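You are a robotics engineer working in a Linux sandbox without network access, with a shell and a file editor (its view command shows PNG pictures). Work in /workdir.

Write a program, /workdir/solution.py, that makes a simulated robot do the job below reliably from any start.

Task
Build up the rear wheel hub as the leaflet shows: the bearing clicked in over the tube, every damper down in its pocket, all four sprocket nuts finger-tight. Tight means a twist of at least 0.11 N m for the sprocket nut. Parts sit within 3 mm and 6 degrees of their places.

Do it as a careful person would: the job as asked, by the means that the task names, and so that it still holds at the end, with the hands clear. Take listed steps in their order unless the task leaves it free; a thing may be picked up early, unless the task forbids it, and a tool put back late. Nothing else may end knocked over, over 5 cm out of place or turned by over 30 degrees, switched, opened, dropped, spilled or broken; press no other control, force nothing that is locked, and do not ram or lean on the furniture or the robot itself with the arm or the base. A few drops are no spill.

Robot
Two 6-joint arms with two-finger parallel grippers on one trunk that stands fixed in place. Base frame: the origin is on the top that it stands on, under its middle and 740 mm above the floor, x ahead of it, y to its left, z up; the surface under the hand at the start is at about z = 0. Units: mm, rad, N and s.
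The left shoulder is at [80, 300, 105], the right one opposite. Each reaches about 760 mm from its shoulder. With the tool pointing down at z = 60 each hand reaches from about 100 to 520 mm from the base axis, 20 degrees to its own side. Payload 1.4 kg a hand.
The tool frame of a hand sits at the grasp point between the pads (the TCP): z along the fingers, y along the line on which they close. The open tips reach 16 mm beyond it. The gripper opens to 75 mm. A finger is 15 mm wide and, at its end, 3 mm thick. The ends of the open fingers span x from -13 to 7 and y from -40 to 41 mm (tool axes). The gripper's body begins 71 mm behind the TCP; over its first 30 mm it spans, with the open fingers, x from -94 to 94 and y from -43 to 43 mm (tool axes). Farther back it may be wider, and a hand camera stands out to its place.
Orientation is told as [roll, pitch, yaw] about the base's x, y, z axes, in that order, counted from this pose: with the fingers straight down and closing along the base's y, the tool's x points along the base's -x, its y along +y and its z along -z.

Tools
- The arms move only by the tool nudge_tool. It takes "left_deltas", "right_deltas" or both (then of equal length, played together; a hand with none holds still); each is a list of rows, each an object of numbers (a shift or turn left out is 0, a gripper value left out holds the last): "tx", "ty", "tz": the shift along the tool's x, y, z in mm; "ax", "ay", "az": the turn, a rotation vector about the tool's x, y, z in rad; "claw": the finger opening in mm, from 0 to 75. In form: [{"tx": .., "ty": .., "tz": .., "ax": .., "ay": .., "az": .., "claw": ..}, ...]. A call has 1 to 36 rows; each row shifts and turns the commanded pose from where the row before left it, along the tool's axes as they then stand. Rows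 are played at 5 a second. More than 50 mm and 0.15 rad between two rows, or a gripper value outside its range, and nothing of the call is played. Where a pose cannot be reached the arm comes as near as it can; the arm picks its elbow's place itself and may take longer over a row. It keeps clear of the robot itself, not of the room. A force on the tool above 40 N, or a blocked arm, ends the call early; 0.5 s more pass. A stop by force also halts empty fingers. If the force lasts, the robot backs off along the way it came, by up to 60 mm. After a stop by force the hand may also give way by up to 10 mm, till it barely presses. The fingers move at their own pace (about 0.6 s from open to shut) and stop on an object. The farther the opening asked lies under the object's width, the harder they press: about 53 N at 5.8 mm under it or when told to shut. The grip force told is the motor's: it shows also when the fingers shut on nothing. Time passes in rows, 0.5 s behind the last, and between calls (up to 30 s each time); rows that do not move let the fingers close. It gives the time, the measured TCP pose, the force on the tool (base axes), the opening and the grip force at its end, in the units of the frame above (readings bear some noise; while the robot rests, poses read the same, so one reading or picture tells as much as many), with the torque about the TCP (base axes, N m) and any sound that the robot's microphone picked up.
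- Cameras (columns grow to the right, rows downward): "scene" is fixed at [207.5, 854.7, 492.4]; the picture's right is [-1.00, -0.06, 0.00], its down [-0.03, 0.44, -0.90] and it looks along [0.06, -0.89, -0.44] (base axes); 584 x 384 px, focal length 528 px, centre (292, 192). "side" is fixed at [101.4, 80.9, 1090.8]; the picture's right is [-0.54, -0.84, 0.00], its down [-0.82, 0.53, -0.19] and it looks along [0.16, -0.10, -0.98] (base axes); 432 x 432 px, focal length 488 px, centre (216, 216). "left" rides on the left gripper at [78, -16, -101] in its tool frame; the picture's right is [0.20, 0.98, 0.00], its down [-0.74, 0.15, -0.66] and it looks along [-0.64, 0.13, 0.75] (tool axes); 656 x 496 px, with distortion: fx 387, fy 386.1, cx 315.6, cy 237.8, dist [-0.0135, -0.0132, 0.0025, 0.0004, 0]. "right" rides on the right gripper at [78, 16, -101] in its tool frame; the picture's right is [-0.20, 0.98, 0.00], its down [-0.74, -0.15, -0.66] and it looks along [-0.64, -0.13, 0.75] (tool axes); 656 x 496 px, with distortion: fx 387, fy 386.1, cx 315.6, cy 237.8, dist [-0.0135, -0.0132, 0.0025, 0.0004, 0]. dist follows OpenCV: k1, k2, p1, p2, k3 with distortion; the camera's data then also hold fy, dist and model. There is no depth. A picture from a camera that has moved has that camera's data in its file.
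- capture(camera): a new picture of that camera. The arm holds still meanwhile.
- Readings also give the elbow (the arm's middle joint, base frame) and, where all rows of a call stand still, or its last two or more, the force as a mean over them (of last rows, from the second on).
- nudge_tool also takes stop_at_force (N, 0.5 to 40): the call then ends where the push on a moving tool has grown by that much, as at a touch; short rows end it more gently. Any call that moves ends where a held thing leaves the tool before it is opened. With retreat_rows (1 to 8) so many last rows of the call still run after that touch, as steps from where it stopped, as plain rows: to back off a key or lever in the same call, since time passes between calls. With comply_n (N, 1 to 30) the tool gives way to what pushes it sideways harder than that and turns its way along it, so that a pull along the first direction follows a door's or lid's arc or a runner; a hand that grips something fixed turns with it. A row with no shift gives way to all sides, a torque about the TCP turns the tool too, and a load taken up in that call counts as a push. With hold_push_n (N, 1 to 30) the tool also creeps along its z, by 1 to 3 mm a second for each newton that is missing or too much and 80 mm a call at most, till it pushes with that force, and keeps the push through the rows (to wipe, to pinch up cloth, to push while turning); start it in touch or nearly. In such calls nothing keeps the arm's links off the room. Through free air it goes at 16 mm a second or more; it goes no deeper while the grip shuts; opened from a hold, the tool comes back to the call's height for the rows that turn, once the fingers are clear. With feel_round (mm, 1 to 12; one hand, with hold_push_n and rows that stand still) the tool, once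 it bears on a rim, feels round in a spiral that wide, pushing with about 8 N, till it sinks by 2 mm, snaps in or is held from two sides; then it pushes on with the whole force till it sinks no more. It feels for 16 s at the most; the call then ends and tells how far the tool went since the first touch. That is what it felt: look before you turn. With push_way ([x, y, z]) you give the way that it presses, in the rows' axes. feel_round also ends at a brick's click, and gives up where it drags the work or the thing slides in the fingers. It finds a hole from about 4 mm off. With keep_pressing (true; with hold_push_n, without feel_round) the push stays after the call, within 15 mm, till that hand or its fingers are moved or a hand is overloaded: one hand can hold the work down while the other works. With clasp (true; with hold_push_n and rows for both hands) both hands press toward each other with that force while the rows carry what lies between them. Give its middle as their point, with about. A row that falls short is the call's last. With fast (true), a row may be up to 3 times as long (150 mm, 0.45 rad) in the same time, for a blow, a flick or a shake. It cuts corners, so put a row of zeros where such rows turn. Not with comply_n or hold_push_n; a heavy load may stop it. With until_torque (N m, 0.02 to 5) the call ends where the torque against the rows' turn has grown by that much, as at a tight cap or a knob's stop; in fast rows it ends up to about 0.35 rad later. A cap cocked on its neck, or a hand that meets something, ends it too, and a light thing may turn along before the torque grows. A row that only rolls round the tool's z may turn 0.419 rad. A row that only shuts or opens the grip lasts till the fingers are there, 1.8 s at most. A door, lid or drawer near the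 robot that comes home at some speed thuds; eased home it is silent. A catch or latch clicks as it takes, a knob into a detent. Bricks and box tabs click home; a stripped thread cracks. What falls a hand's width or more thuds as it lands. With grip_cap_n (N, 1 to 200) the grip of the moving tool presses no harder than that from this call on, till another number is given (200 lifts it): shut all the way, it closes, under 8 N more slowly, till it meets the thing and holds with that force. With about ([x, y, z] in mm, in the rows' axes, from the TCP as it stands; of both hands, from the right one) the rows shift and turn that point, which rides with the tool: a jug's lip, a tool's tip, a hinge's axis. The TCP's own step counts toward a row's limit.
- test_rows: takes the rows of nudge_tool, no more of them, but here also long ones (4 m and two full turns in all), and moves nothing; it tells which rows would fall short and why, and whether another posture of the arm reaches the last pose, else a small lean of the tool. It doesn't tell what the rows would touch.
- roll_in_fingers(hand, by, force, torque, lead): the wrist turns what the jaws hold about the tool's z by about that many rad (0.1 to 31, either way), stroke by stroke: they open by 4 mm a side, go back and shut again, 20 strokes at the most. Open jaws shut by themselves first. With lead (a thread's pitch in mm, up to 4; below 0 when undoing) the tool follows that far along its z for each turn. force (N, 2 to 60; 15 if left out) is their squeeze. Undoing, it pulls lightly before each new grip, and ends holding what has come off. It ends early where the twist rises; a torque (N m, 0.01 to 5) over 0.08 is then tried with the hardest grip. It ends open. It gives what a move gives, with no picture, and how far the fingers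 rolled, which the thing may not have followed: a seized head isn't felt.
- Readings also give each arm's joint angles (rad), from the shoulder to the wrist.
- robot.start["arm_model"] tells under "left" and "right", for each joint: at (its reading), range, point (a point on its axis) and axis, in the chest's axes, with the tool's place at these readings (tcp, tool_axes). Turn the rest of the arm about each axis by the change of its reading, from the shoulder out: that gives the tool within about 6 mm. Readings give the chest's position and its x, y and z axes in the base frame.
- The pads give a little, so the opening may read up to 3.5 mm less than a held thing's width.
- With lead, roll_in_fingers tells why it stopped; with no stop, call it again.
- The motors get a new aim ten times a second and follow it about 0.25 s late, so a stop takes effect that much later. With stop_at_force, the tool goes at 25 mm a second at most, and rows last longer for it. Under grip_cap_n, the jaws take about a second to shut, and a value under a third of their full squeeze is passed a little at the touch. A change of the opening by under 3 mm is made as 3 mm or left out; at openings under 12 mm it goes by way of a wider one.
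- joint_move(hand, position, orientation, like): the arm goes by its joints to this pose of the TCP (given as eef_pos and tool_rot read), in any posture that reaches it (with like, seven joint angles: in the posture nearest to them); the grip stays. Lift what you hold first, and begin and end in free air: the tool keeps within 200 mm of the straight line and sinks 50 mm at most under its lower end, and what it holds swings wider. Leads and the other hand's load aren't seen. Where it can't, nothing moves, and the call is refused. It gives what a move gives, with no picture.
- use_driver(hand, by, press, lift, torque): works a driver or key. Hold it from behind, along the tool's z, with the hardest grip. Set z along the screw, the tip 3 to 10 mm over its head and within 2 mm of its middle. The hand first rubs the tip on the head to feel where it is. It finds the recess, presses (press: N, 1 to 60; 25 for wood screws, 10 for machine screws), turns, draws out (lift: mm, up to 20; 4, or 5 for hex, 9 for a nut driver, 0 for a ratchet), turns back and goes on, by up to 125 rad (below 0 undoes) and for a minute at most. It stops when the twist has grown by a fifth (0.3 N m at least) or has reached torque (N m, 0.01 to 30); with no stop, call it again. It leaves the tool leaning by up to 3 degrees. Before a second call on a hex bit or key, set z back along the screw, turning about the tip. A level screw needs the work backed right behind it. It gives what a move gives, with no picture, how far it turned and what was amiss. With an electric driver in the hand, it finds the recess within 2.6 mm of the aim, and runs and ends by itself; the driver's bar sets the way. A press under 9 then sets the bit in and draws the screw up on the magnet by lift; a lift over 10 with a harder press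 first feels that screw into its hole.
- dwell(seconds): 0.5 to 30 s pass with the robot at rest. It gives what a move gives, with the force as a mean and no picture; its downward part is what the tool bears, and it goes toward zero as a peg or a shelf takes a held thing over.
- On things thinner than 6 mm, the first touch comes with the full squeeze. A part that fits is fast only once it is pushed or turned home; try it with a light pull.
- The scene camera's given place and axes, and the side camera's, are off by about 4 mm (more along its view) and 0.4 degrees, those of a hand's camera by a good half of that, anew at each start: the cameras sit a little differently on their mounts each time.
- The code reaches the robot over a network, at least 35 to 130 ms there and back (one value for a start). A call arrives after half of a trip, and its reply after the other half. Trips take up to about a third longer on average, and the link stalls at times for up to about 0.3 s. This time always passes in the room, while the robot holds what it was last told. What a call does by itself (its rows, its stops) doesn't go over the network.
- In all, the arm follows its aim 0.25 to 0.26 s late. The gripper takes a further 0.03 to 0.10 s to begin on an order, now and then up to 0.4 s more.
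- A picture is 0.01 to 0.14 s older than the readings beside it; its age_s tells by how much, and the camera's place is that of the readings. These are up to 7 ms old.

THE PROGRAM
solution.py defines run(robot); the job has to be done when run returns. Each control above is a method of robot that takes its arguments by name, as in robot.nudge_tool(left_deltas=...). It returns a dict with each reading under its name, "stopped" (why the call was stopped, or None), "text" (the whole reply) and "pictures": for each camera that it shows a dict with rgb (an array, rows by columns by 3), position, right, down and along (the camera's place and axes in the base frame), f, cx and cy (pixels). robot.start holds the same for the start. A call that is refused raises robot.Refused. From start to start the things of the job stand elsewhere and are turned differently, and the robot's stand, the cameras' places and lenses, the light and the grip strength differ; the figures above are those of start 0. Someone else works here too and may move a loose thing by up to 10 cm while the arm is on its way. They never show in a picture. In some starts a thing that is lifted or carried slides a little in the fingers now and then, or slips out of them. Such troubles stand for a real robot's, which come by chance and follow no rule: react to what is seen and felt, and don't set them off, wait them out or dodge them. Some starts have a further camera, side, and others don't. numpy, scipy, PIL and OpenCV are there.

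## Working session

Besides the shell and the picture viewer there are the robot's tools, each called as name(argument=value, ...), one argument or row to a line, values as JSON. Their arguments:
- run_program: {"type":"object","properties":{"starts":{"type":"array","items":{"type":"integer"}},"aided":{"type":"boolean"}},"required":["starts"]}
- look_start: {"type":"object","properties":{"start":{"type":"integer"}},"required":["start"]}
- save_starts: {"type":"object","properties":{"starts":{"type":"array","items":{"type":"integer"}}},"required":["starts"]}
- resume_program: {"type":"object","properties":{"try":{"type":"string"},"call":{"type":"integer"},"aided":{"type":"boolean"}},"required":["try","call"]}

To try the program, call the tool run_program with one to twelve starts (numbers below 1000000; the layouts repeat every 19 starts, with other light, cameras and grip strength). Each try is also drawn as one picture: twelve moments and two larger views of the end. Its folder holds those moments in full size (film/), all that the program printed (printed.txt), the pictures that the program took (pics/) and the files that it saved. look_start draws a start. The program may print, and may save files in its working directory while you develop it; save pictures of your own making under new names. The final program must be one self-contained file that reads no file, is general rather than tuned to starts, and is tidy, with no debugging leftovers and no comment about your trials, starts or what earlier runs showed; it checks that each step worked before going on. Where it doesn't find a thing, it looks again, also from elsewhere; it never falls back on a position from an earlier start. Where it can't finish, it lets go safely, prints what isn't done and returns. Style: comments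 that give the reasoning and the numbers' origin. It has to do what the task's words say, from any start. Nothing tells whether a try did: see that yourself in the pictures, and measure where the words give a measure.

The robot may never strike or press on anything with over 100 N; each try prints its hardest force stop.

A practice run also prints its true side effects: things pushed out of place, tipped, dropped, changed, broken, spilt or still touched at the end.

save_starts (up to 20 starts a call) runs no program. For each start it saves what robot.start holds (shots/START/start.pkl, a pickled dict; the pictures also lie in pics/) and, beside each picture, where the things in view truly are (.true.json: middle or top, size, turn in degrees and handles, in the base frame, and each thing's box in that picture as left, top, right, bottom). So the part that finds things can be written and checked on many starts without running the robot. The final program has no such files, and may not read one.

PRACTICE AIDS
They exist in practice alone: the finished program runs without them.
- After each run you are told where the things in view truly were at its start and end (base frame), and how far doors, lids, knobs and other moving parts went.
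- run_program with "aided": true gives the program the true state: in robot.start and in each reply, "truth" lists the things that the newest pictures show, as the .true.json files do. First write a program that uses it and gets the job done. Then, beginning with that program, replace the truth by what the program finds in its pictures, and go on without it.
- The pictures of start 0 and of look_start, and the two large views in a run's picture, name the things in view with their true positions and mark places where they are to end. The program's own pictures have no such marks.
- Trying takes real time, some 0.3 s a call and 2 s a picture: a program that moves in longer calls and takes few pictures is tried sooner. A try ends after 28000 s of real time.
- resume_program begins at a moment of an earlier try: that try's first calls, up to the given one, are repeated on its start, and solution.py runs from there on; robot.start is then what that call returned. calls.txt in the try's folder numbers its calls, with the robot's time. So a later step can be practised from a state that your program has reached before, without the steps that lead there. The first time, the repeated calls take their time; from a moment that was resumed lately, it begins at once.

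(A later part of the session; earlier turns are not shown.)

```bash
        self.seek(list((Counter(wanted) - Counter(thing.kind for thing in room.things)).elements()), views=views)

    def look_out(self, points, need, screens):
        """Takes a free hand to where its camera shows the most of the points that need a look."""
        options = []
        for arm in (arm for arm in self.arms if not arm.held):
            q = own(arm, self.chance.uniform(*LOOKOUT_RANGE, (5000, 6)))
            tools = arm.tool_at(q)
            # 105 mm clears what else lies about the table.
            q = q[(tools[:, 2, 3] > 105) & (tools[:, 2, 3] < 240) & (tools[:, 2, 2] < -0.65) & (tools[:, 0, 3] > 120)]
            cameras = arm.camera_at(q)
            x, y, z = np.moveaxis(apply(inverse(cameras), points), -1, 0)
            merit = ((np.abs(x) < 0.65 * z) & (np.abs(y + 0.2 * z) < 0.3 * z)) * closeness(place(cameras)[:, None], points) @ need
            q = q[np.argsort(-merit)[:60]]
            for joints in q[self.room.clearance(arm, q, OPEN) > 25][:20]:
                options.append((sharpness(self.samples[arm].taken_from(joints).behind(screens), points) @ need, arm, joints))
        for _, arm, joints in sorted(options, key=lambda option: -option[0])[:6]:
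            try:
                self.travel(arm, joints, OPEN)
                return arm.look()
            except Trouble:
                if arm.reply["stopped"]:
                    raise
        raise Trouble("there is no place to look from")

    def look_at(self, point):
        """A view of a point on the assembly, from where a hand is if that will do."""
        screens = self.room.screens(*self.room.assembly)
        for arm in self.arms:
            view = self.samples[arm].taken_from(arm.joints).behind([])
            if not arm.held and view.framed(view.pixels(point[None]))[0] and closeness(place(view.pose), point) > 0.4:
                return arm.look()
        return self.look_out(point[None], np.ones(1), screens)

    def seek(self, wanted, near=None, views=()):
        """Looks from ever new places until a thing of each wanted kind is found, first around a point."""
        room, wanted, views = self.room, list(wanted), list(views)
        need = np.ones(len(CELLS)) if near is None else 0.02 + np.exp(-(np.linalg.norm((CELLS - near)[:, :2], axis=1) / 110) ** 2)
        base_lost = room.base.kind in wanted
        for view in views if wanted else []:
            need *= 1 - 0.8 * sharpness(view.behind(room.screens()), CELLS)
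        for _ in range(22):
            if not wanted:
                break
            known = room.screens(*(room.assembly if base_lost else []))
            view = self.look_out(CELLS, need, known).behind(known)
            views.append(view)
            need *= 1 - 0.85 * sharpness(view, CELLS)
            levels = [room.base.level] if base_lost else [BOARD_TOP, FEET[SPROCKET], 0.0]
            found = [big_thing_in(view, kind, levels) for kind in wanted if kind not in RESTS]
            # One miss from near may be the near view's fault; two at one place aren't.
            ghosts = [ghost for ghost in self.ghosts if sum(np.linalg.norm(ghost.middle - other.middle) < 12 for other in self.ghosts) > 1]
            small = [kind for kind in wanted if kind in RESTS]
            found += find_parts([view], views[-6:], room.board, room.mat, known + ghosts, small, True) if small else []
            note("  seek", [kind.name for kind in wanted], view.arm.name, place(view.pose).round(), [(one.kind.name, one.middle.round(), int(tilt_of(one.pose) / DEG)) for one in found if one])
            note("view", view, *[one for one in found if one])
            for thing in filter(None, found):
                wanted.remove(thing.kind)
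                if thing.kind is room.base.kind:
                    room.move_assembly(aligned(thing.kind, thing.pose, room.base.pose))
                else:
                    room.things.append(thing)

    def lose(self, thing, why):
        """Marks a thing to be sought, and gives the step up for now."""
        self.lost.append(thing)
        if thing is not self.room.base:
            self.room.things.remove(thing)
        raise Trouble("the %s %s" % (thing.kind.name, why))

    # ---- seeing from near

    def see_part(self, part, view):
        """Brings a loose part's pose up to date."""
        kind, shape = part.kind, part.kind.shape
        view.behind(self.room.screens(part))
        if kind in RESTS:
            yaws = (0, -20, 20) if kind is NUT else (0,)
            poses = [slid(shape, about(part.middle, turn(Z, yaw * DEG)) @ part.pose, view, 14, 1.5)[1] for yaw in yaws]
            may_lean = kind in (BEARING, DAMPER) and abs(beyond_board(self.room.board, part.middle)) < 30
            sightings = [Sighting(kind, pose, flat, [view]) for pose in poses for flat in {part.flat, part.flat and not may_lean}]
            seen = max(sightings, key=lambda one: one.score * (1.15 if one.flat else 1))
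            note("  see", kind.name, round(seen.score), round(seen.contrast, 2), seen.sure, seen.flat, difference(seen.pose, part.pose) * [57, 57, 57, 1, 1, 1], "z", seen.pose[2, 3])
            note("view", view, seen)
            if not seen.sure:
                self.ghosts.append(part)
                self.lose(part, "isn't where it was")
            part.pose, part.flat = seen.pose, seen.flat
            # The picture tells a part's distance badly; one that leans off the board still has its foot on the table.
            lowest, ray = apply(part.pose, kind.points)[:, 2].min(), part.middle - place(view.pose)
            if not part.flat and abs(lowest) < 4:
                part.pose = shift(*-0.7 * lowest * ray / ray[2]) @ part.pose
        else:
            expected, give = (levelled(part.pose, part.level), 0.003) if part.flat else (part.pose, 0.05)
            fit = Fit(shape, slid(shape, part.pose, view, 14, 1.5)[1], [view], [give, give, 0.05, 5, 5, 1.5], (4, 3, 2, 2), expected)
            note("  see", kind.name, fit.share, fit.count, difference(fit.pose, part.pose) * [57, 57, 57, 1, 1, 1])
            note("view", view, Thing(kind, fit.pose))
            if fit.share < 0.55:
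                self.lose(part, "isn't where it was")
            part.pose = fit.pose

    def see_held(self, plan, view):
        """Brings the pose of the part in the fingers up to date. It may have tipped about the pads, or slid."""
        arm, part, shape = plan.arm, plan.part, plan.part.kind.shape
        view.behind(self.room.assembly)

        def fitted(tips, reach, spread):
            poses = [view.tool @ about(plan.grip.pad, turn(Y, tip * DEG)) @ arm.hold for tip in tips]
            starts = [slid(shape, pose, view, reach, reach / 16 + 0.5, level=False)[1] for pose in poses]
            return likeliest(shape, starts, view, in_axes(view.tool, spread), poses)

        fit = fitted([0], 8, [0.02, 0.05, 0.05, 2, 0.6, 0.7])
        if fit.contrast < 0.62 or fit.share < 0.5:
            wide = fitted([0, -5, 5, -10, 10, -17, 17, -26, 26], 24, [0.05, 0.08, 0.1, 3, 1, 2.5])
            note("  wide", round(fit.share, 2), round(fit.score), round(fit.contrast, 2), "->", round(wide.share, 2), round(wide.score), round(wide.contrast, 2))
            fit = wide if wide.score > 1.2 * fit.score + 10 else fit
        note("  held", part.kind.name, round(fit.share, 2), round(fit.score), round(fit.contrast, 2), difference(inverse(view.tool) @ fit.pose, arm.hold) * [57, 57, 57, 1, 1, 1], arm.opening)
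        note("view", view, Thing(part.kind, fit.pose))
        if fit.contrast < 0.42:
            raise Trouble("the %s doesn't show in the fingers" % part.kind.name)
        part.pose, arm.hold = fit.pose, rigid(inverse(view.tool) @ fit.pose)

    def fit_base(self, view, flex=0.0):
        """Where the base shows. flex: how far the arm is bent up by a touch, which its readings don't tell."""
        room, base = self.room, self.room.base
        view.behind(room.screens(*room.assembly[:room.assembly.index(base) + 1]))
        expected = shift(z=-flex) @ levelled(base.pose, base.level)
        give = 0.003 + 0.008 * abs(flex)
        for reach in (8, 24):
            start = slid(base.kind.shape, shift(z=-flex) @ base.pose, view, reach, reach / 16 + 0.5)[1]
            fit = Fit(base.kind.shape, start, [view], [give, give, 0.03, 3, 3, 0.7 + abs(flex)], (4, 3, 2, 2), expected)
            note("  base", base.kind.name, round(fit.share, 2), round(fit.count), difference(fit.pose, levelled(base.pose, base.level)) * [57, 57, 57, 1, 1, 1])
            if fit.share > 0.5 and fit.count > 12:
                note("view", view, Thing(base.kind, fit.pose))
                return fit.pose
        note("view", view, Thing(base.kind, fit.pose))
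        self.lose(base, "isn't where it was")

    def see_base(self, view):
        self.room.move_assembly(self.fit_base(view))

    def see_seated(self, plan):
        """Finds a part in its seat: how far above home it stands, and its tilt. Both are None if it doesn't show."""
        part, seat, shape = plan.part, plan.seat, plan.part.kind.shape
        view = self.look_at(apply(self.room.base.pose @ plan.end, part.kind.middle * [1, 1, 0]))
        self.see_base(view)
        view.behind(self.room.screens(part))
        home = self.room.base.pose @ shift(z=-seat.depth) @ plan.end
        fit = likeliest(shape, list(shift(z=np.arange(0, seat.depth + 1, 2.5)) @ home), view, [0.02, 0.02, 0.03, 0.6, 0.6, 2])
        if fit.contrast < 0.6 or fit.share < 0.55:
            middle = apply(home, part.kind.middle)
            cocked = [slid(shape, shift(z=high) @ about(middle, turn(axis, tilt * DEG)) @ home, view, 8, 1.5)[1]
                      for high in (0.3 * seat.depth, 0.7 * seat.depth) for tilt in (8, 18) for axis in ring_points(1, 0, 8)]
            free = likeliest(shape, cocked, view, [0.1, 0.1, 0.05, 2, 2, 3])
            note("  cocked?", round(fit.share, 2), round(fit.score), round(fit.contrast, 2), "->", round(free.share, 2), round(free.score), round(free.contrast, 2))
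            fit = free if free.score > 1.3 * fit.score + 15 else fit
        high, tilt = (apply(fit.pose, part.kind.middle) - apply(home, part.kind.middle))[2], tilt_of(inverse(home) @ fit.pose)
        note("  seated", part.kind.name, round(fit.share, 2), round(fit.score), round(fit.contrast, 2), "high", float(high), "tilt", float(tilt / DEG), difference(fit.pose, home)[3:5])
        note("view", view, Thing(part.kind, fit.pose))
        if fit.contrast < 0.5:
            return None, None
        part.pose = fit.pose
        return high, tilt

    def nut_depth(self, plan, guess):
        """How far a nut has gone down its stud, or None. On the stud's axis the picture tells it to 0.2 mm."""
        view = plan.arm.look()
        self.see_base(view)
        mouth = self.room.base.pose @ plan.end
        poses = [mouth @ shift(z=-guess - more) @ turn(Z, yaw * DEG) for more in (-2, -0.7, 0.7, 2) for yaw in (0, 20, 40)]
        fit = likeliest(NUT.shape, poses, view.behind([]), [0.01, 0.01, 0.2, 0.2, 0.2, 1.5])
        depth = place(mouth)[2] - place(fit.pose)[2]
        note("  nut depth", float(depth), "guess", float(guess), round(fit.share, 2), round(fit.contrast, 2), plan.arm.opening, plan.arm.twist)
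        note("view", view, Thing(NUT, fit.pose))
        return depth if fit.share > 0.5 else None
E
cat > src/80_job.py <<'E'
# ---------------------------------------------------------------- the job

ORDER = [TUBE, BEARING] + 4 * [DAMPER] + [CARRIER, SPROCKET] + 4 * [NUT] + [COLLAR]  # as the leaflet numbers them
PITCH = 1.25  # of the M8 studs
NUT_CLEAR, NUT_LIGHT, NUT_FIRM = 21.0, 10.5, 9.0  # openings: 3 mm off its corners, some 20 N on its flats, some 35 N


class Job(Eyes):
    def __init__(self, robot):
        super().__init__(robot)
        self.planner, self.to_do, self.plan = Planner(self.room, self.arms), list(ORDER), None

    def build(self):
        self.survey(ORDER)
        note("save", self, "survey")
        self.go_on()

    def go_on(self):
        while self.to_do:
            self.mount(self.to_do[0])
            self.to_do.pop(0)
            note("save", self, "left%d" % len(self.to_do))

    def mount(self, kind):
        """Gets one part from the table into its place. After a trouble it goes on from wherever the part then is."""
        self.plan, troubled, failures = None, False, 0
        self.planner.failures.clear()
        for _ in range(16):
            try:
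                if troubled:
                    self.recover()
                troubled = False
                if not (self.plan and (self.plan.arm.held or self.plan.part in self.room.assembly)):
                    self.plan, failures = self.choose(kind), 0
                    self.take(self.plan)
                if self.plan.arm.held:
                    self.plan = self.onward(self.plan, failures > 2)
                    if not self.plan.seats:
                        self.put_down(self.plan)
                        continue
                    (self.start_nut if kind is NUT else self.insert)(self.plan)
                (self.screw if kind is NUT else self.secure)(self.plan)
                return
            except Trouble as trouble:
                note("TROUBLE", trouble)
                troubled, failures = True, failures + 1
                if self.plan:
                    self.planner.failures[self.plan.arm, self.plan.grip] += 1
        raise Stuck("the %s won't get into its place" % kind.name)

    def recover(self):
        """Gets the hands clear, finds out whether they still hold anything, and seeks what was lost."""
        for arm in self.arms:
            if np.abs(arm.goal - own(arm, PARK)).max() < 0.05 and not arm.held:
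                continue
            if arm.held:
                arm.set_claw(0)
                if arm.opening < 0.55 * self.plan.grip.width:
                    arm.held.pose = arm.tool @ arm.hold
                    self.lost.append(arm.held)
                    self.room.things.remove(arm.held)
                    arm.held = None
            else:
                arm.set_claw(max(arm.opening, self.plan.grip.opening if self.plan else 0))
            arm.back_off(shift(z=25) @ arm.wanted if arm.held else arm.wanted @ shift(z=-25))
        while self.lost:
            self.seek([self.lost[-1].kind], self.lost[-1].middle)
            self.lost.pop()

    def give_up(self):
        """Puts down what a hand holds."""
        try:
            self.lost.clear()
            self.recover()
            if self.plan and self.plan.arm.held:
                self.put_down(self.onward(self.plan, True))
        except Trouble as trouble:
            print("could not put the part down:", trouble)

    def finish(self):
        for arm in self.arms:
            try:
                self.park(arm)
            except Trouble as trouble:
                print("could not park:", trouble)

    # ---- choosing

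    def choose(self, kind):
        room = self.room
        if not room.loose(kind):
            self.seek([kind])
        if not room.loose(kind):
            # It may have been taken for a part of another kind.
            room.things, self.ghosts = room.besides(*room.loose(*RESTS)), []
            self.seek([one for one in self.to_do if one in RESTS or one is kind])
        if not room.loose(kind):
            raise Stuck("no %s is to be found" % kind.name)
        plan = cheapest(filter(None, (self.planner.direct(part) for part in room.loose(kind))))
        # Beyond this cost a plan is at a joint's limit or within 2 mm of something.
        if not plan or plan.cost > 11:
            plan = cheapest(filter(None, [plan] + [self.planner.relayed(part) for part in room.loose(kind)]))
        if not plan:
            self.lose(room.loose(kind)[0], "can't be reached as it seems to lie")
        note("PLAN", kind.name, plan.part.middle.round(), int(tilt_of(plan.part.pose) / DEG), plan.arm.name, "lean", round(plan.grip.lean / DEG), "cost", float(plan.cost), plan.seats, apply(plan.end, kind.middle).round())
        return plan

    def onward(self, plan, anew):
        """The plan for the part as the fingers really hold it. anew: it is to be put down and taken again."""
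        arm, part = plan.arm, plan.part
        plan = copy.copy(plan)
        nominal, plan.grip, plan.cost = plan.grip, plan.grip.as_held(arm.hold), 0.0
        cost, mouth = self.planner.seating(arm, plan.grip, part) if plan.seats and not anew else (np.inf, None)
        if np.isfinite(cost):
            plan.end = mouth
        else:
            plan = self.planner.putting(part, [plan])
            if not plan:
                raise Trouble("there is no place to put the %s down" % part.kind.name)
        plan.grip = nominal
        note("  onward", plan.seats, float(cost), apply(plan.end, part.kind.middle).round(), int(tilt_of(plan.end) / DEG))
        return plan

    # ---- taking and putting down

    def take(self, plan):
        arm, grip, part = plan.arm, plan.grip, plan.part
        part.pose = part.pose @ plan.symmetry
        for _ in range(3):
            tool = part.pose @ grip.tool
            hover = arm.joints_for(tool @ shift(z=-HOVER))
            self.travel(arm, hover, OPEN if self.room.clearance(arm, hover, OPEN) > 5 else grip.opening)
            self.see_part(part, arm.look())
            if not np.isfinite(self.planner.taking(arm, grip, part.pose[None], part)[0]):
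                raise Trouble("the %s lies otherwise than it seemed" % part.kind.name)
            change = difference(part.pose @ grip.tool, tool)
            if np.linalg.norm(change[:3]) < 15 * DEG and np.linalg.norm(change[3:]) < 10:
                break
        tool = part.pose @ grip.tool
        path = arm.line(tool @ shift(z=-HOVER / 2))
        arm.play(np.vstack([path, path[-1], path[-1]]), {0: grip.opening})
        arm.settle()
        arm.glide(tool, 5.0)
        arm.settle()
        hold = inverse(arm.tool) @ part.pose
        arm.set_claw(0)
        note("  took", part.kind.name, arm.opening, difference(arm.tool, tool) * [57, 57, 57, 1, 1, 1])
        # The pads give by up to 3.5 mm; a nut held by its corners is 2 mm wider.
        if not -5 < arm.opening - grip.width < 3:
            raise Trouble("the fingers didn't close on the %s as they should" % part.kind.name)
        # Closing centres the part between the fingers.
        arm.held, arm.hold = part, shift(y=place(inverse(grip.tool))[1] - place(hold)[1]) @ hold
        for each in self.arms:
            each.heard_click = False
        arm.glide(shift(z=8) @ tool @ shift(z=-HOVER + 12), 8.0)
        self.see_held(plan, arm.look())

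    def let_go(self, arm, opening):
        arm.held.pose, arm.held = arm.tool @ arm.hold, None
        arm.set_claw(opening)

    def put_down(self, plan):
        arm, part = plan.arm, plan.part
        tool = plan.end @ inverse(arm.hold)
        self.travel(arm, arm.joints_for(shift(z=25) @ tool))
        arm.glide(shift(z=9) @ tool, 8.0)
        arm.take_up_lag()
        # Heights are known to about 2 mm here, and the arm is soft.
        arm.glide(shift(z=-2.5) @ tool, 4.0)
        self.let_go(arm, plan.grip.opening)
        level = apply(plan.end, part.kind.points)[:, 2].min()
        attitude = turn(Z, yaw_of(plan.end)) if tilt_of(plan.end) < 50 * DEG else turn(rotvec(plan.end))
        part.pose = set_on(part.kind, attitude, *apply(plan.end, part.kind.middle)[:2], level)
        part.flat, part.level = True, part.pose[2, 3]
        arm.back_off(tool @ shift(z=-HOVER))

    # ---- getting a part into its seat

    def tool_over(self, plan, height):
        """The tool's pose that holds the part so high over its mouth."""
        return self.room.base.pose @ shift(z=height) @ plan.end @ inverse(plan.arm.hold)

    def approach(self, plan):
        """Brings the held part to 3 mm over its mouth, by pictures that show both."""
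        arm = plan.arm
        self.travel(arm, lifted(arm.joints_for(self.tool_over(plan, OVER_MOUTH)), 0.05))
        for heights in ([OVER_MOUTH, 3.0], None):
            view = arm.look()
            self.see_held(plan, view)
            self.see_base(view)
            arm.take_up_lag()
            if heights:
                arm.play(np.vstack([arm.line(self.tool_over(plan, heights[0])), arm.joints_for(self.tool_over(plan, heights[1]))]))
        note("  trim", arm.trim[3:])

    def peck(self, arm, last, aim, depth):
        """Lifts the part off the last aim, if any, and lowers it to depth below a new one."""
        rise = [] if last is None else [arm.line(shift(z=7) @ last, 5.0), arm.joints_for(shift(z=7) @ aim)]
        arm.play(np.vstack(rise + [arm.joints_for(shift(z=np.r_[3, 3, np.linspace(0.5, -depth, 4)]) @ aim)]))

    def offset(self, plan, view):
        """The step from the mouth to the held part's foot, while that may be touching."""
        foot = shift(*plan.part.kind.middle[:2])
        base = self.fit_base(view, FLEX * plan.arm.lag)
        return difference(view.tool @ plan.arm.hold @ foot, base @ plan.end @ foot)

    def standing(self, plan):
        """That step, from a new picture."""
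        arm, kind, view = plan.arm, plan.part.kind, plan.arm.look()
        self.see_held(plan, view)
        step = self.offset(plan, view)
        if arm.lag > 2.2 and kind in (TUBE, BEARING, COLLAR, NUT) and step[5] > -4.5:
            # The picture tells a small part's distance to 2 mm only. But one that is held up stands on the mouth or its chamfer.
            ray = place(plan.part.pose) - place(view.pose)
            fix = ray / ray[2] * (np.clip(step[5], 0 if kind is NUT else -1.5, 0) - step[5])
            arm.hold, step[3:] = inverse(view.tool) @ shift(*fix) @ view.tool @ arm.hold, step[3:] + fix
            note("   by ray", fix)
        note("   stands", step * [57, 57, 57, 1, 1, 1], "lag", float(arm.lag), arm.reply[arm.name + "_contact_force"])
        if tilt_of(inverse(self.room.base.pose @ plan.end) @ arm.wanted @ arm.hold) > 4.5 * DEG:
            raise Trouble("the %s has tipped in the fingers" % kind.name)
        return step

    def turn_held(self, arm, angles):
        """Turns the held part about its upright middle line, as far as the joints allow."""
        axis = apply(arm.wanted @ arm.hold, arm.held.kind.middle)
        path = arm.joints_for(about(axis, turn(Z, angles)) @ arm.wanted)
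        able = joint_room(path) > 0.02
        arm.play(path[able] if able.any() else arm.goal[None])

    def corrected(self, plan, aim, step):
        """The next aim. A fifth of the miss is left, since part of it is chance."""
        kind = plan.part.kind
        yaw = -0.7 * step[2] if kind in (DAMPER, CARRIER, SPROCKET) else 0.0
        rise = self.tool_over(plan, 0)[2, 3] - aim[2, 3]
        return shift(*-0.8 * step[3:5], rise) @ about(apply(aim @ plan.arm.hold, kind.middle), turn(Z, yaw)) @ aim

    def insert(self, plan):
        """Each move ends up to a millimetre off, more than most seats allow. So it pecks, looks and corrects."""
        arm, seat, probe = plan.arm, plan.seat, 5.5
        twist = seat.twist * np.array([1, 2, 3, 2, 1, 0, -1, -2, -3, -2, -1, 0]) / 3
        self.approach(plan)
        last, aim = None, self.tool_over(plan, 0)
        for _ in range(8):
            self.peck(arm, last, aim, probe)
            step = self.standing(plan)
            for depth, least in ((probe, 2.6), (seat.entry, seat.enough)):
                if depth > probe:
                    arm.glide(shift(z=-depth) @ aim, 3.0)
                    step = self.standing(plan)
                if -step[5] < least and np.linalg.norm(step[3:5]) < 2.5:
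                    # Turned to and fro on a rim, a part rolls toward the hole's middle.
                    self.turn_held(arm, twist)
                    step = self.standing(plan)
                if -step[5] < least:
                    break
            else:
                self.join(plan)
                self.let_go(arm, plan.grip.width + 7)
                self.withdraw(arm, seat.entry + OVER_MOUTH)
                return
            last, aim = aim, self.corrected(plan, aim, step)
        raise Trouble("the %s doesn't go in" % plan.part.kind.name)

    def join(self, plan):
        self.room.assembly.append(plan.part)

    def withdraw(self, arm, height):
        arm.back_off(shift(z=height) @ arm.wanted)
        arm.play(arm.filled([lifted(arm.goal, 0.08)] * 3), {0: OPEN})

    # ---- getting it home

    def secure(self, plan):
        """Sees whether the part has gone home, and presses it there if not."""
        room, part, kind = self.room, plan.part, plan.part.kind
        part.pose, felt = room.base.pose @ shift(z=-plan.seat.depth) @ plan.end, None
        for presses in range(3):
            high, tilt = self.see_seated(plan)
            clicked = any(arm.heard_click for arm in self.arms)
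            if kind is BEARING:
                # Before its click it stands 2.2 mm high, so without the sound the picture must be clear about it.
                home = clicked and (high or 0) < 2.5 or presses > 0 and high is not None and high < 0.6
            else:
                home = high is not None and high < 1.8 and tilt < 3.5 * DEG or felt is not None and felt < 1.8
            if home:
                return self.take_as_home(plan)
            if presses == 2 or high is not None and tilt > 7 * DEG:
                break
            felt = self.press(plan, plan.seat.depth - plan.seat.enough if high is None else high)
        room.assembly.remove(part)
        part.flat = False
        raise Trouble("the %s is stuck short of its place" % kind.name)

    def take_as_home(self, plan):
        room, part, below = self.room, plan.part, self.room.base
        part.pose = below.pose @ shift(z=-plan.seat.depth) @ plan.end
        if part.kind is CARRIER:
            room.base, part.level = part, below.level + place(plan.end)[2] - plan.seat.depth
        elif part.kind is SPROCKET:
            room.things.remove(part)
            room.assembly.remove(part)
            below.kind = WHEEL

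    def press(self, plan, high):
        """Pushes on a part's top with the fingertips. Returns how far above home they find it."""
        way = self.planner.pressing(plan)
        if not way:
            raise Trouble("the %s can't be pressed" % plan.part.kind.name)
        arm, tool, over = way.arm, way.end @ way.grip.tool, max(high, 0) + 6
        self.planner.failures[arm, way.grip] += 1
        self.travel(arm, lifted(arm.joints_for(shift(z=over) @ self.room.base.pose @ tool), 0.04), way.grip.opening)
        arm.glide(shift(z=over) @ self.room.base.pose @ tool, 6.0)
        self.see_base(arm.look())
        arm.take_up_lag()
        aim = self.room.base.pose @ tool
        arm.play(arm.joints_for(shift(z=[over, over]) @ aim))
        # Each mm of command beyond the touch adds 1.7 N. The bearing needs about 25 N, the others 13 N at most.
        for beyond in (12, 15, 18, 21) if plan.part.kind is BEARING else (8,):
            arm.glide(shift(z=-beyond) @ aim, 3.0)
            note("  press", beyond, arm.reply[arm.name + "_contact_force"], arm.heard_click)
            if arm.heard_click:
                break
        view = arm.look()
        # The tips touch some 0.8 mm before their outline does.
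        high = place(view.tool)[2] - place(self.fit_base(view, FLEX * arm.lag) @ tool)[2] - 0.8
        note("  felt", float(high), way.arm.name, round(way.grip.lean / DEG))
        self.withdraw(arm, beyond + over)
        return high

    # ---- the nuts

    def start_nut(self, plan):
        """Stands the nut on its stud to within a millimetre, and turns it under a light push till the thread takes it."""
        arm = plan.arm
        self.approach(plan)
        last, aim = None, self.tool_over(plan, 0)
        for _ in range(16):
            self.peck(arm, last, aim, plan.seat.entry)
            step = self.standing(plan)
            if np.linalg.norm(step[3:5]) < 0.9:
                self.turn_held(arm, -np.arange(1, 16) * 7 * DEG)
                # As the thread takes it, it sinks by 2.5 mm; then it stays down under a light pull.
                after = self.offset(plan, arm.look())
                note("   turned", after[3:], "lag", float(arm.lag))
                if after[5] < step[5] - 1.3:
                    arm.glide(shift(z=arm.lag + 6) @ arm.wanted, 4.0)
                    after = self.offset(plan, arm.look())
                    note("   pulled", after[3:], "lag", float(arm.lag))
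                    if after[5] < step[5] - 0.8:
                        arm.glide(shift(z=-4) @ arm.wanted, 4.0)
                        self.join(plan)
                        self.let_go(arm, NUT_CLEAR)
                        return
                arm.glide(shift(z=7 - place(arm.wanted)[2] + place(aim)[2]) @ arm.wanted, 5.0)
                self.turn_held(arm, np.arange(1, 16) * 7 * DEG)
            last, aim = aim, self.corrected(plan, aim, step)
        raise Trouble("the nut doesn't take the thread")

    def screw(self, plan):
        """Runs the nut down in strokes, fast while it is well above the sprocket, and tightens it."""
        arm, grip, seat, nut = plan.arm, plan.grip, plan.seat, plan.part
        depth = np.clip(place(self.room.base.pose @ plan.end)[2] - place(nut.pose)[2], 2.5, seat.depth)
        onto = self.room.base.pose @ shift(z=-depth) @ plan.end @ grip.tool
        if np.linalg.norm(place(onto) - place(arm.wanted)) > 14:
            self.travel(arm, lifted(arm.joints_for(shift(z=16) @ onto), 0.03), NUT_CLEAR + 4)
            self.see_base(arm.look())
            onto = self.room.base.pose @ shift(z=-depth) @ plan.end @ grip.tool
            arm.glide(shift(z=14) @ onto)
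            arm.glide(onto, 4.0)
        arm.trim, free = np.zeros(6), 0.0
        for _ in range(40):
            seen = self.nut_depth(plan, depth)
            depth = depth if seen is None else seen
            nut.pose = self.room.base.pose @ shift(z=-depth) @ plan.end
            here = nut.pose @ turn(Z, yaw_of(inverse(nut.pose) @ arm.wanted @ inverse(grip.tool)))
            able = able_turns(arm, grip, here, (0, -1), 0.035)
            back, fore = (np.cumprod(way).sum() * TURN_STEPS[1] for way in (able[:0:-1], able[1:]))
            if back + fore < 45 * DEG:
                raise Trouble("there is no room to turn the nut")
            fast = seen is not None and depth + PITCH * (back + fore) / (2 * np.pi) < seat.depth - 0.55

            def turned(angles, lead):
                return arm.joints_for(here @ shift(z=-lead * (angles + back) / (2 * np.pi)) @ turn(Z, -angles) @ grip.tool)

            backs = np.linspace(0, -back, int(back / 0.4) + 2)[1:]
            claw = NUT_LIGHT if fast else NUT_FIRM
            arm.play(np.vstack([arm.goal, turned(np.r_[backs, -back, -back], 0)]), {0: NUT_CLEAR, len(backs) + 2: claw}, fast=True)
            if arm.opening < claw + 0.9:
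                self.room.assembly.remove(nut)
                self.lose(nut, "has come off its stud")
            fores = np.linspace(-back, fore, int((back + fore) / (0.4 if fast else 0.12)) + 2)[1:]
            options = {"fast": True, "until_torque": 0.3} if fast else {"until_torque": 0.15}
            if arm.play(turned(np.r_[fores, fore], PITCH), **options):
                depth, free = depth + PITCH * (back + fore) / (2 * np.pi), arm.twist if fast else free
                note("  stroke", round(back / DEG), round(fore / DEG), fast, arm.opening, arm.twist)
            elif self.tighten(plan, free):
                depth = self.nut_depth(plan, seat.depth - 1)
                arm.set_claw(NUT_CLEAR)
                if depth is not None and depth < seat.depth - 1.5:
                    raise Trouble("the nut jams on its stud")
                nut.pose = self.room.base.pose @ shift(z=-seat.depth) @ plan.end
                return self.withdraw(arm, 16)
        raise Trouble("the nut doesn't come tight")

    def tighten(self, plan, free):
        """Goes on in small steps, and tells whether the nut is tight. free: the twist that is read while it spins.

        The task asks for 0.11 N m. The wheel starts to turn along on its mat at about 0.3 N m.
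        """
        arm, start = plan.arm, self.fit_base(plan.arm.look())
        for _ in range(7):
            axis = place(arm.wanted @ inverse(plan.grip.tool))
            path = arm.joints_for(about(axis, turn(Z, [-0.06, -0.06])) @ arm.wanted)
            if joint_room(path).min() < 0.0:
                return False
            arm.play(path)
            twist, along = arm.twist - free, -yaw_of(inverse(start) @ self.fit_base(arm.look()))
            note("  tighten", arm.twist, "free", free, "along", float(along / DEG), arm.opening)
            if twist > 0.26 or twist > 0.16 and along > 1.5 * DEG or along > 5 * DEG:
                return True
        return False


def run(robot):
    job = Job(robot)
    try:
        job.build()
    except (Stuck, Trouble) as trouble:
        job.give_up()
        print("stopped: %s. Not done: %s." % (trouble, ", ".join(kind.name for kind in job.to_do)))
    job.finish()
E
python3 - <<'E'
def sub(f,a,b,cnt=1):
    s=open(f).read(); assert s.count(a)>=1,(f,a); open(f,'w').write(s.replace(a,b,cnt))
sub('/workdir/src/40_arm.py','''    # ---- moving
''','''    @property
    def lag(self):
        """How far the tool stays above that pose, as it does when something holds it up."""
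        return self.tool[2, 3] - self.wanted[2, 3]

    # ---- moving
''')
sub('/workdir/src/10_frames.py',"return shift(*point) @ turning @ shift(*-np.asarray(point))","return shift(*point) @ turning @ shift(*-point)")
f='/workdir/src/50_landmarks.py'
sub(f,'''    """Where the open fingers truly stand before the camera: (pose in the camera's frame, share of edges found)."""''','''    """Where the open fingers truly stand, in the camera's frame."""''')
sub(f,'''    return inverse(arm.mount) @ best.pose, best.share''','''    note("fingers", best.share)
    return inverse(arm.mount) @ best.pose''')
f='/workdir/dev/record.py'
s=open(f).read()
a=s.index('def _view('); b=s.index('def run(robot):')
s=s[:a]+'''def _view(view, *things):
    sc = 2; key = _rec.n
    im = _shots.get(key)
    if im is None: _shots.clear(); im = _shots[key] = cv2.resize(view.rgb[:, :, ::-1], None, fx=sc, fy=sc, interpolation=cv2.INTER_CUBIC)
    for thing in things:
        E = carried(thing.pose, view.edges_of(thing.kind.shape, thing.pose))
        for u in (view.pixels(E[:, :3]) + .5) * sc - .5 if len(E) else []:
            cv2.circle(im, (int(u[0] * 16), int(u[1] * 16)), 14, (0, 0, 255) if thing.kind in RESTS else (0, 255, 0), -1, cv2.LINE_AA, 4)
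    cv2.imwrite('o%04d.jpg' % key, im[:780][::-1, ::-1], [cv2.IMWRITE_JPEG_QUALITY, 80])
'''+s[b:]
s=s.replace("        if isinstance(o, Kind): return ('kind', o.name)\n","        if isinstance(o, Kind): return ('kind', o.name)\n        if isinstance(o, Seat): return ('seat', [k.name for k, v in SEATS.items() if v is o][0])\n")
s=s.replace("            if p[0] == 'robot': return robot\n","            if p[0] == 'robot': return robot\n            if p[0] == 'seat': return SEATS[globals()[p[1].upper()]]\n")
s=s.replace("if extra and name != 'capture': note","if extra and name not in ('capture',): note")
open(f,'w').write(s)
E
df -h /workdir | tail -1; du -sh runs; python3 build.py && wc -l solution.py
```

```text
/dev/vda        252G  3.2G   78G   4% /
1.7G	runs
2358 solution.py
```

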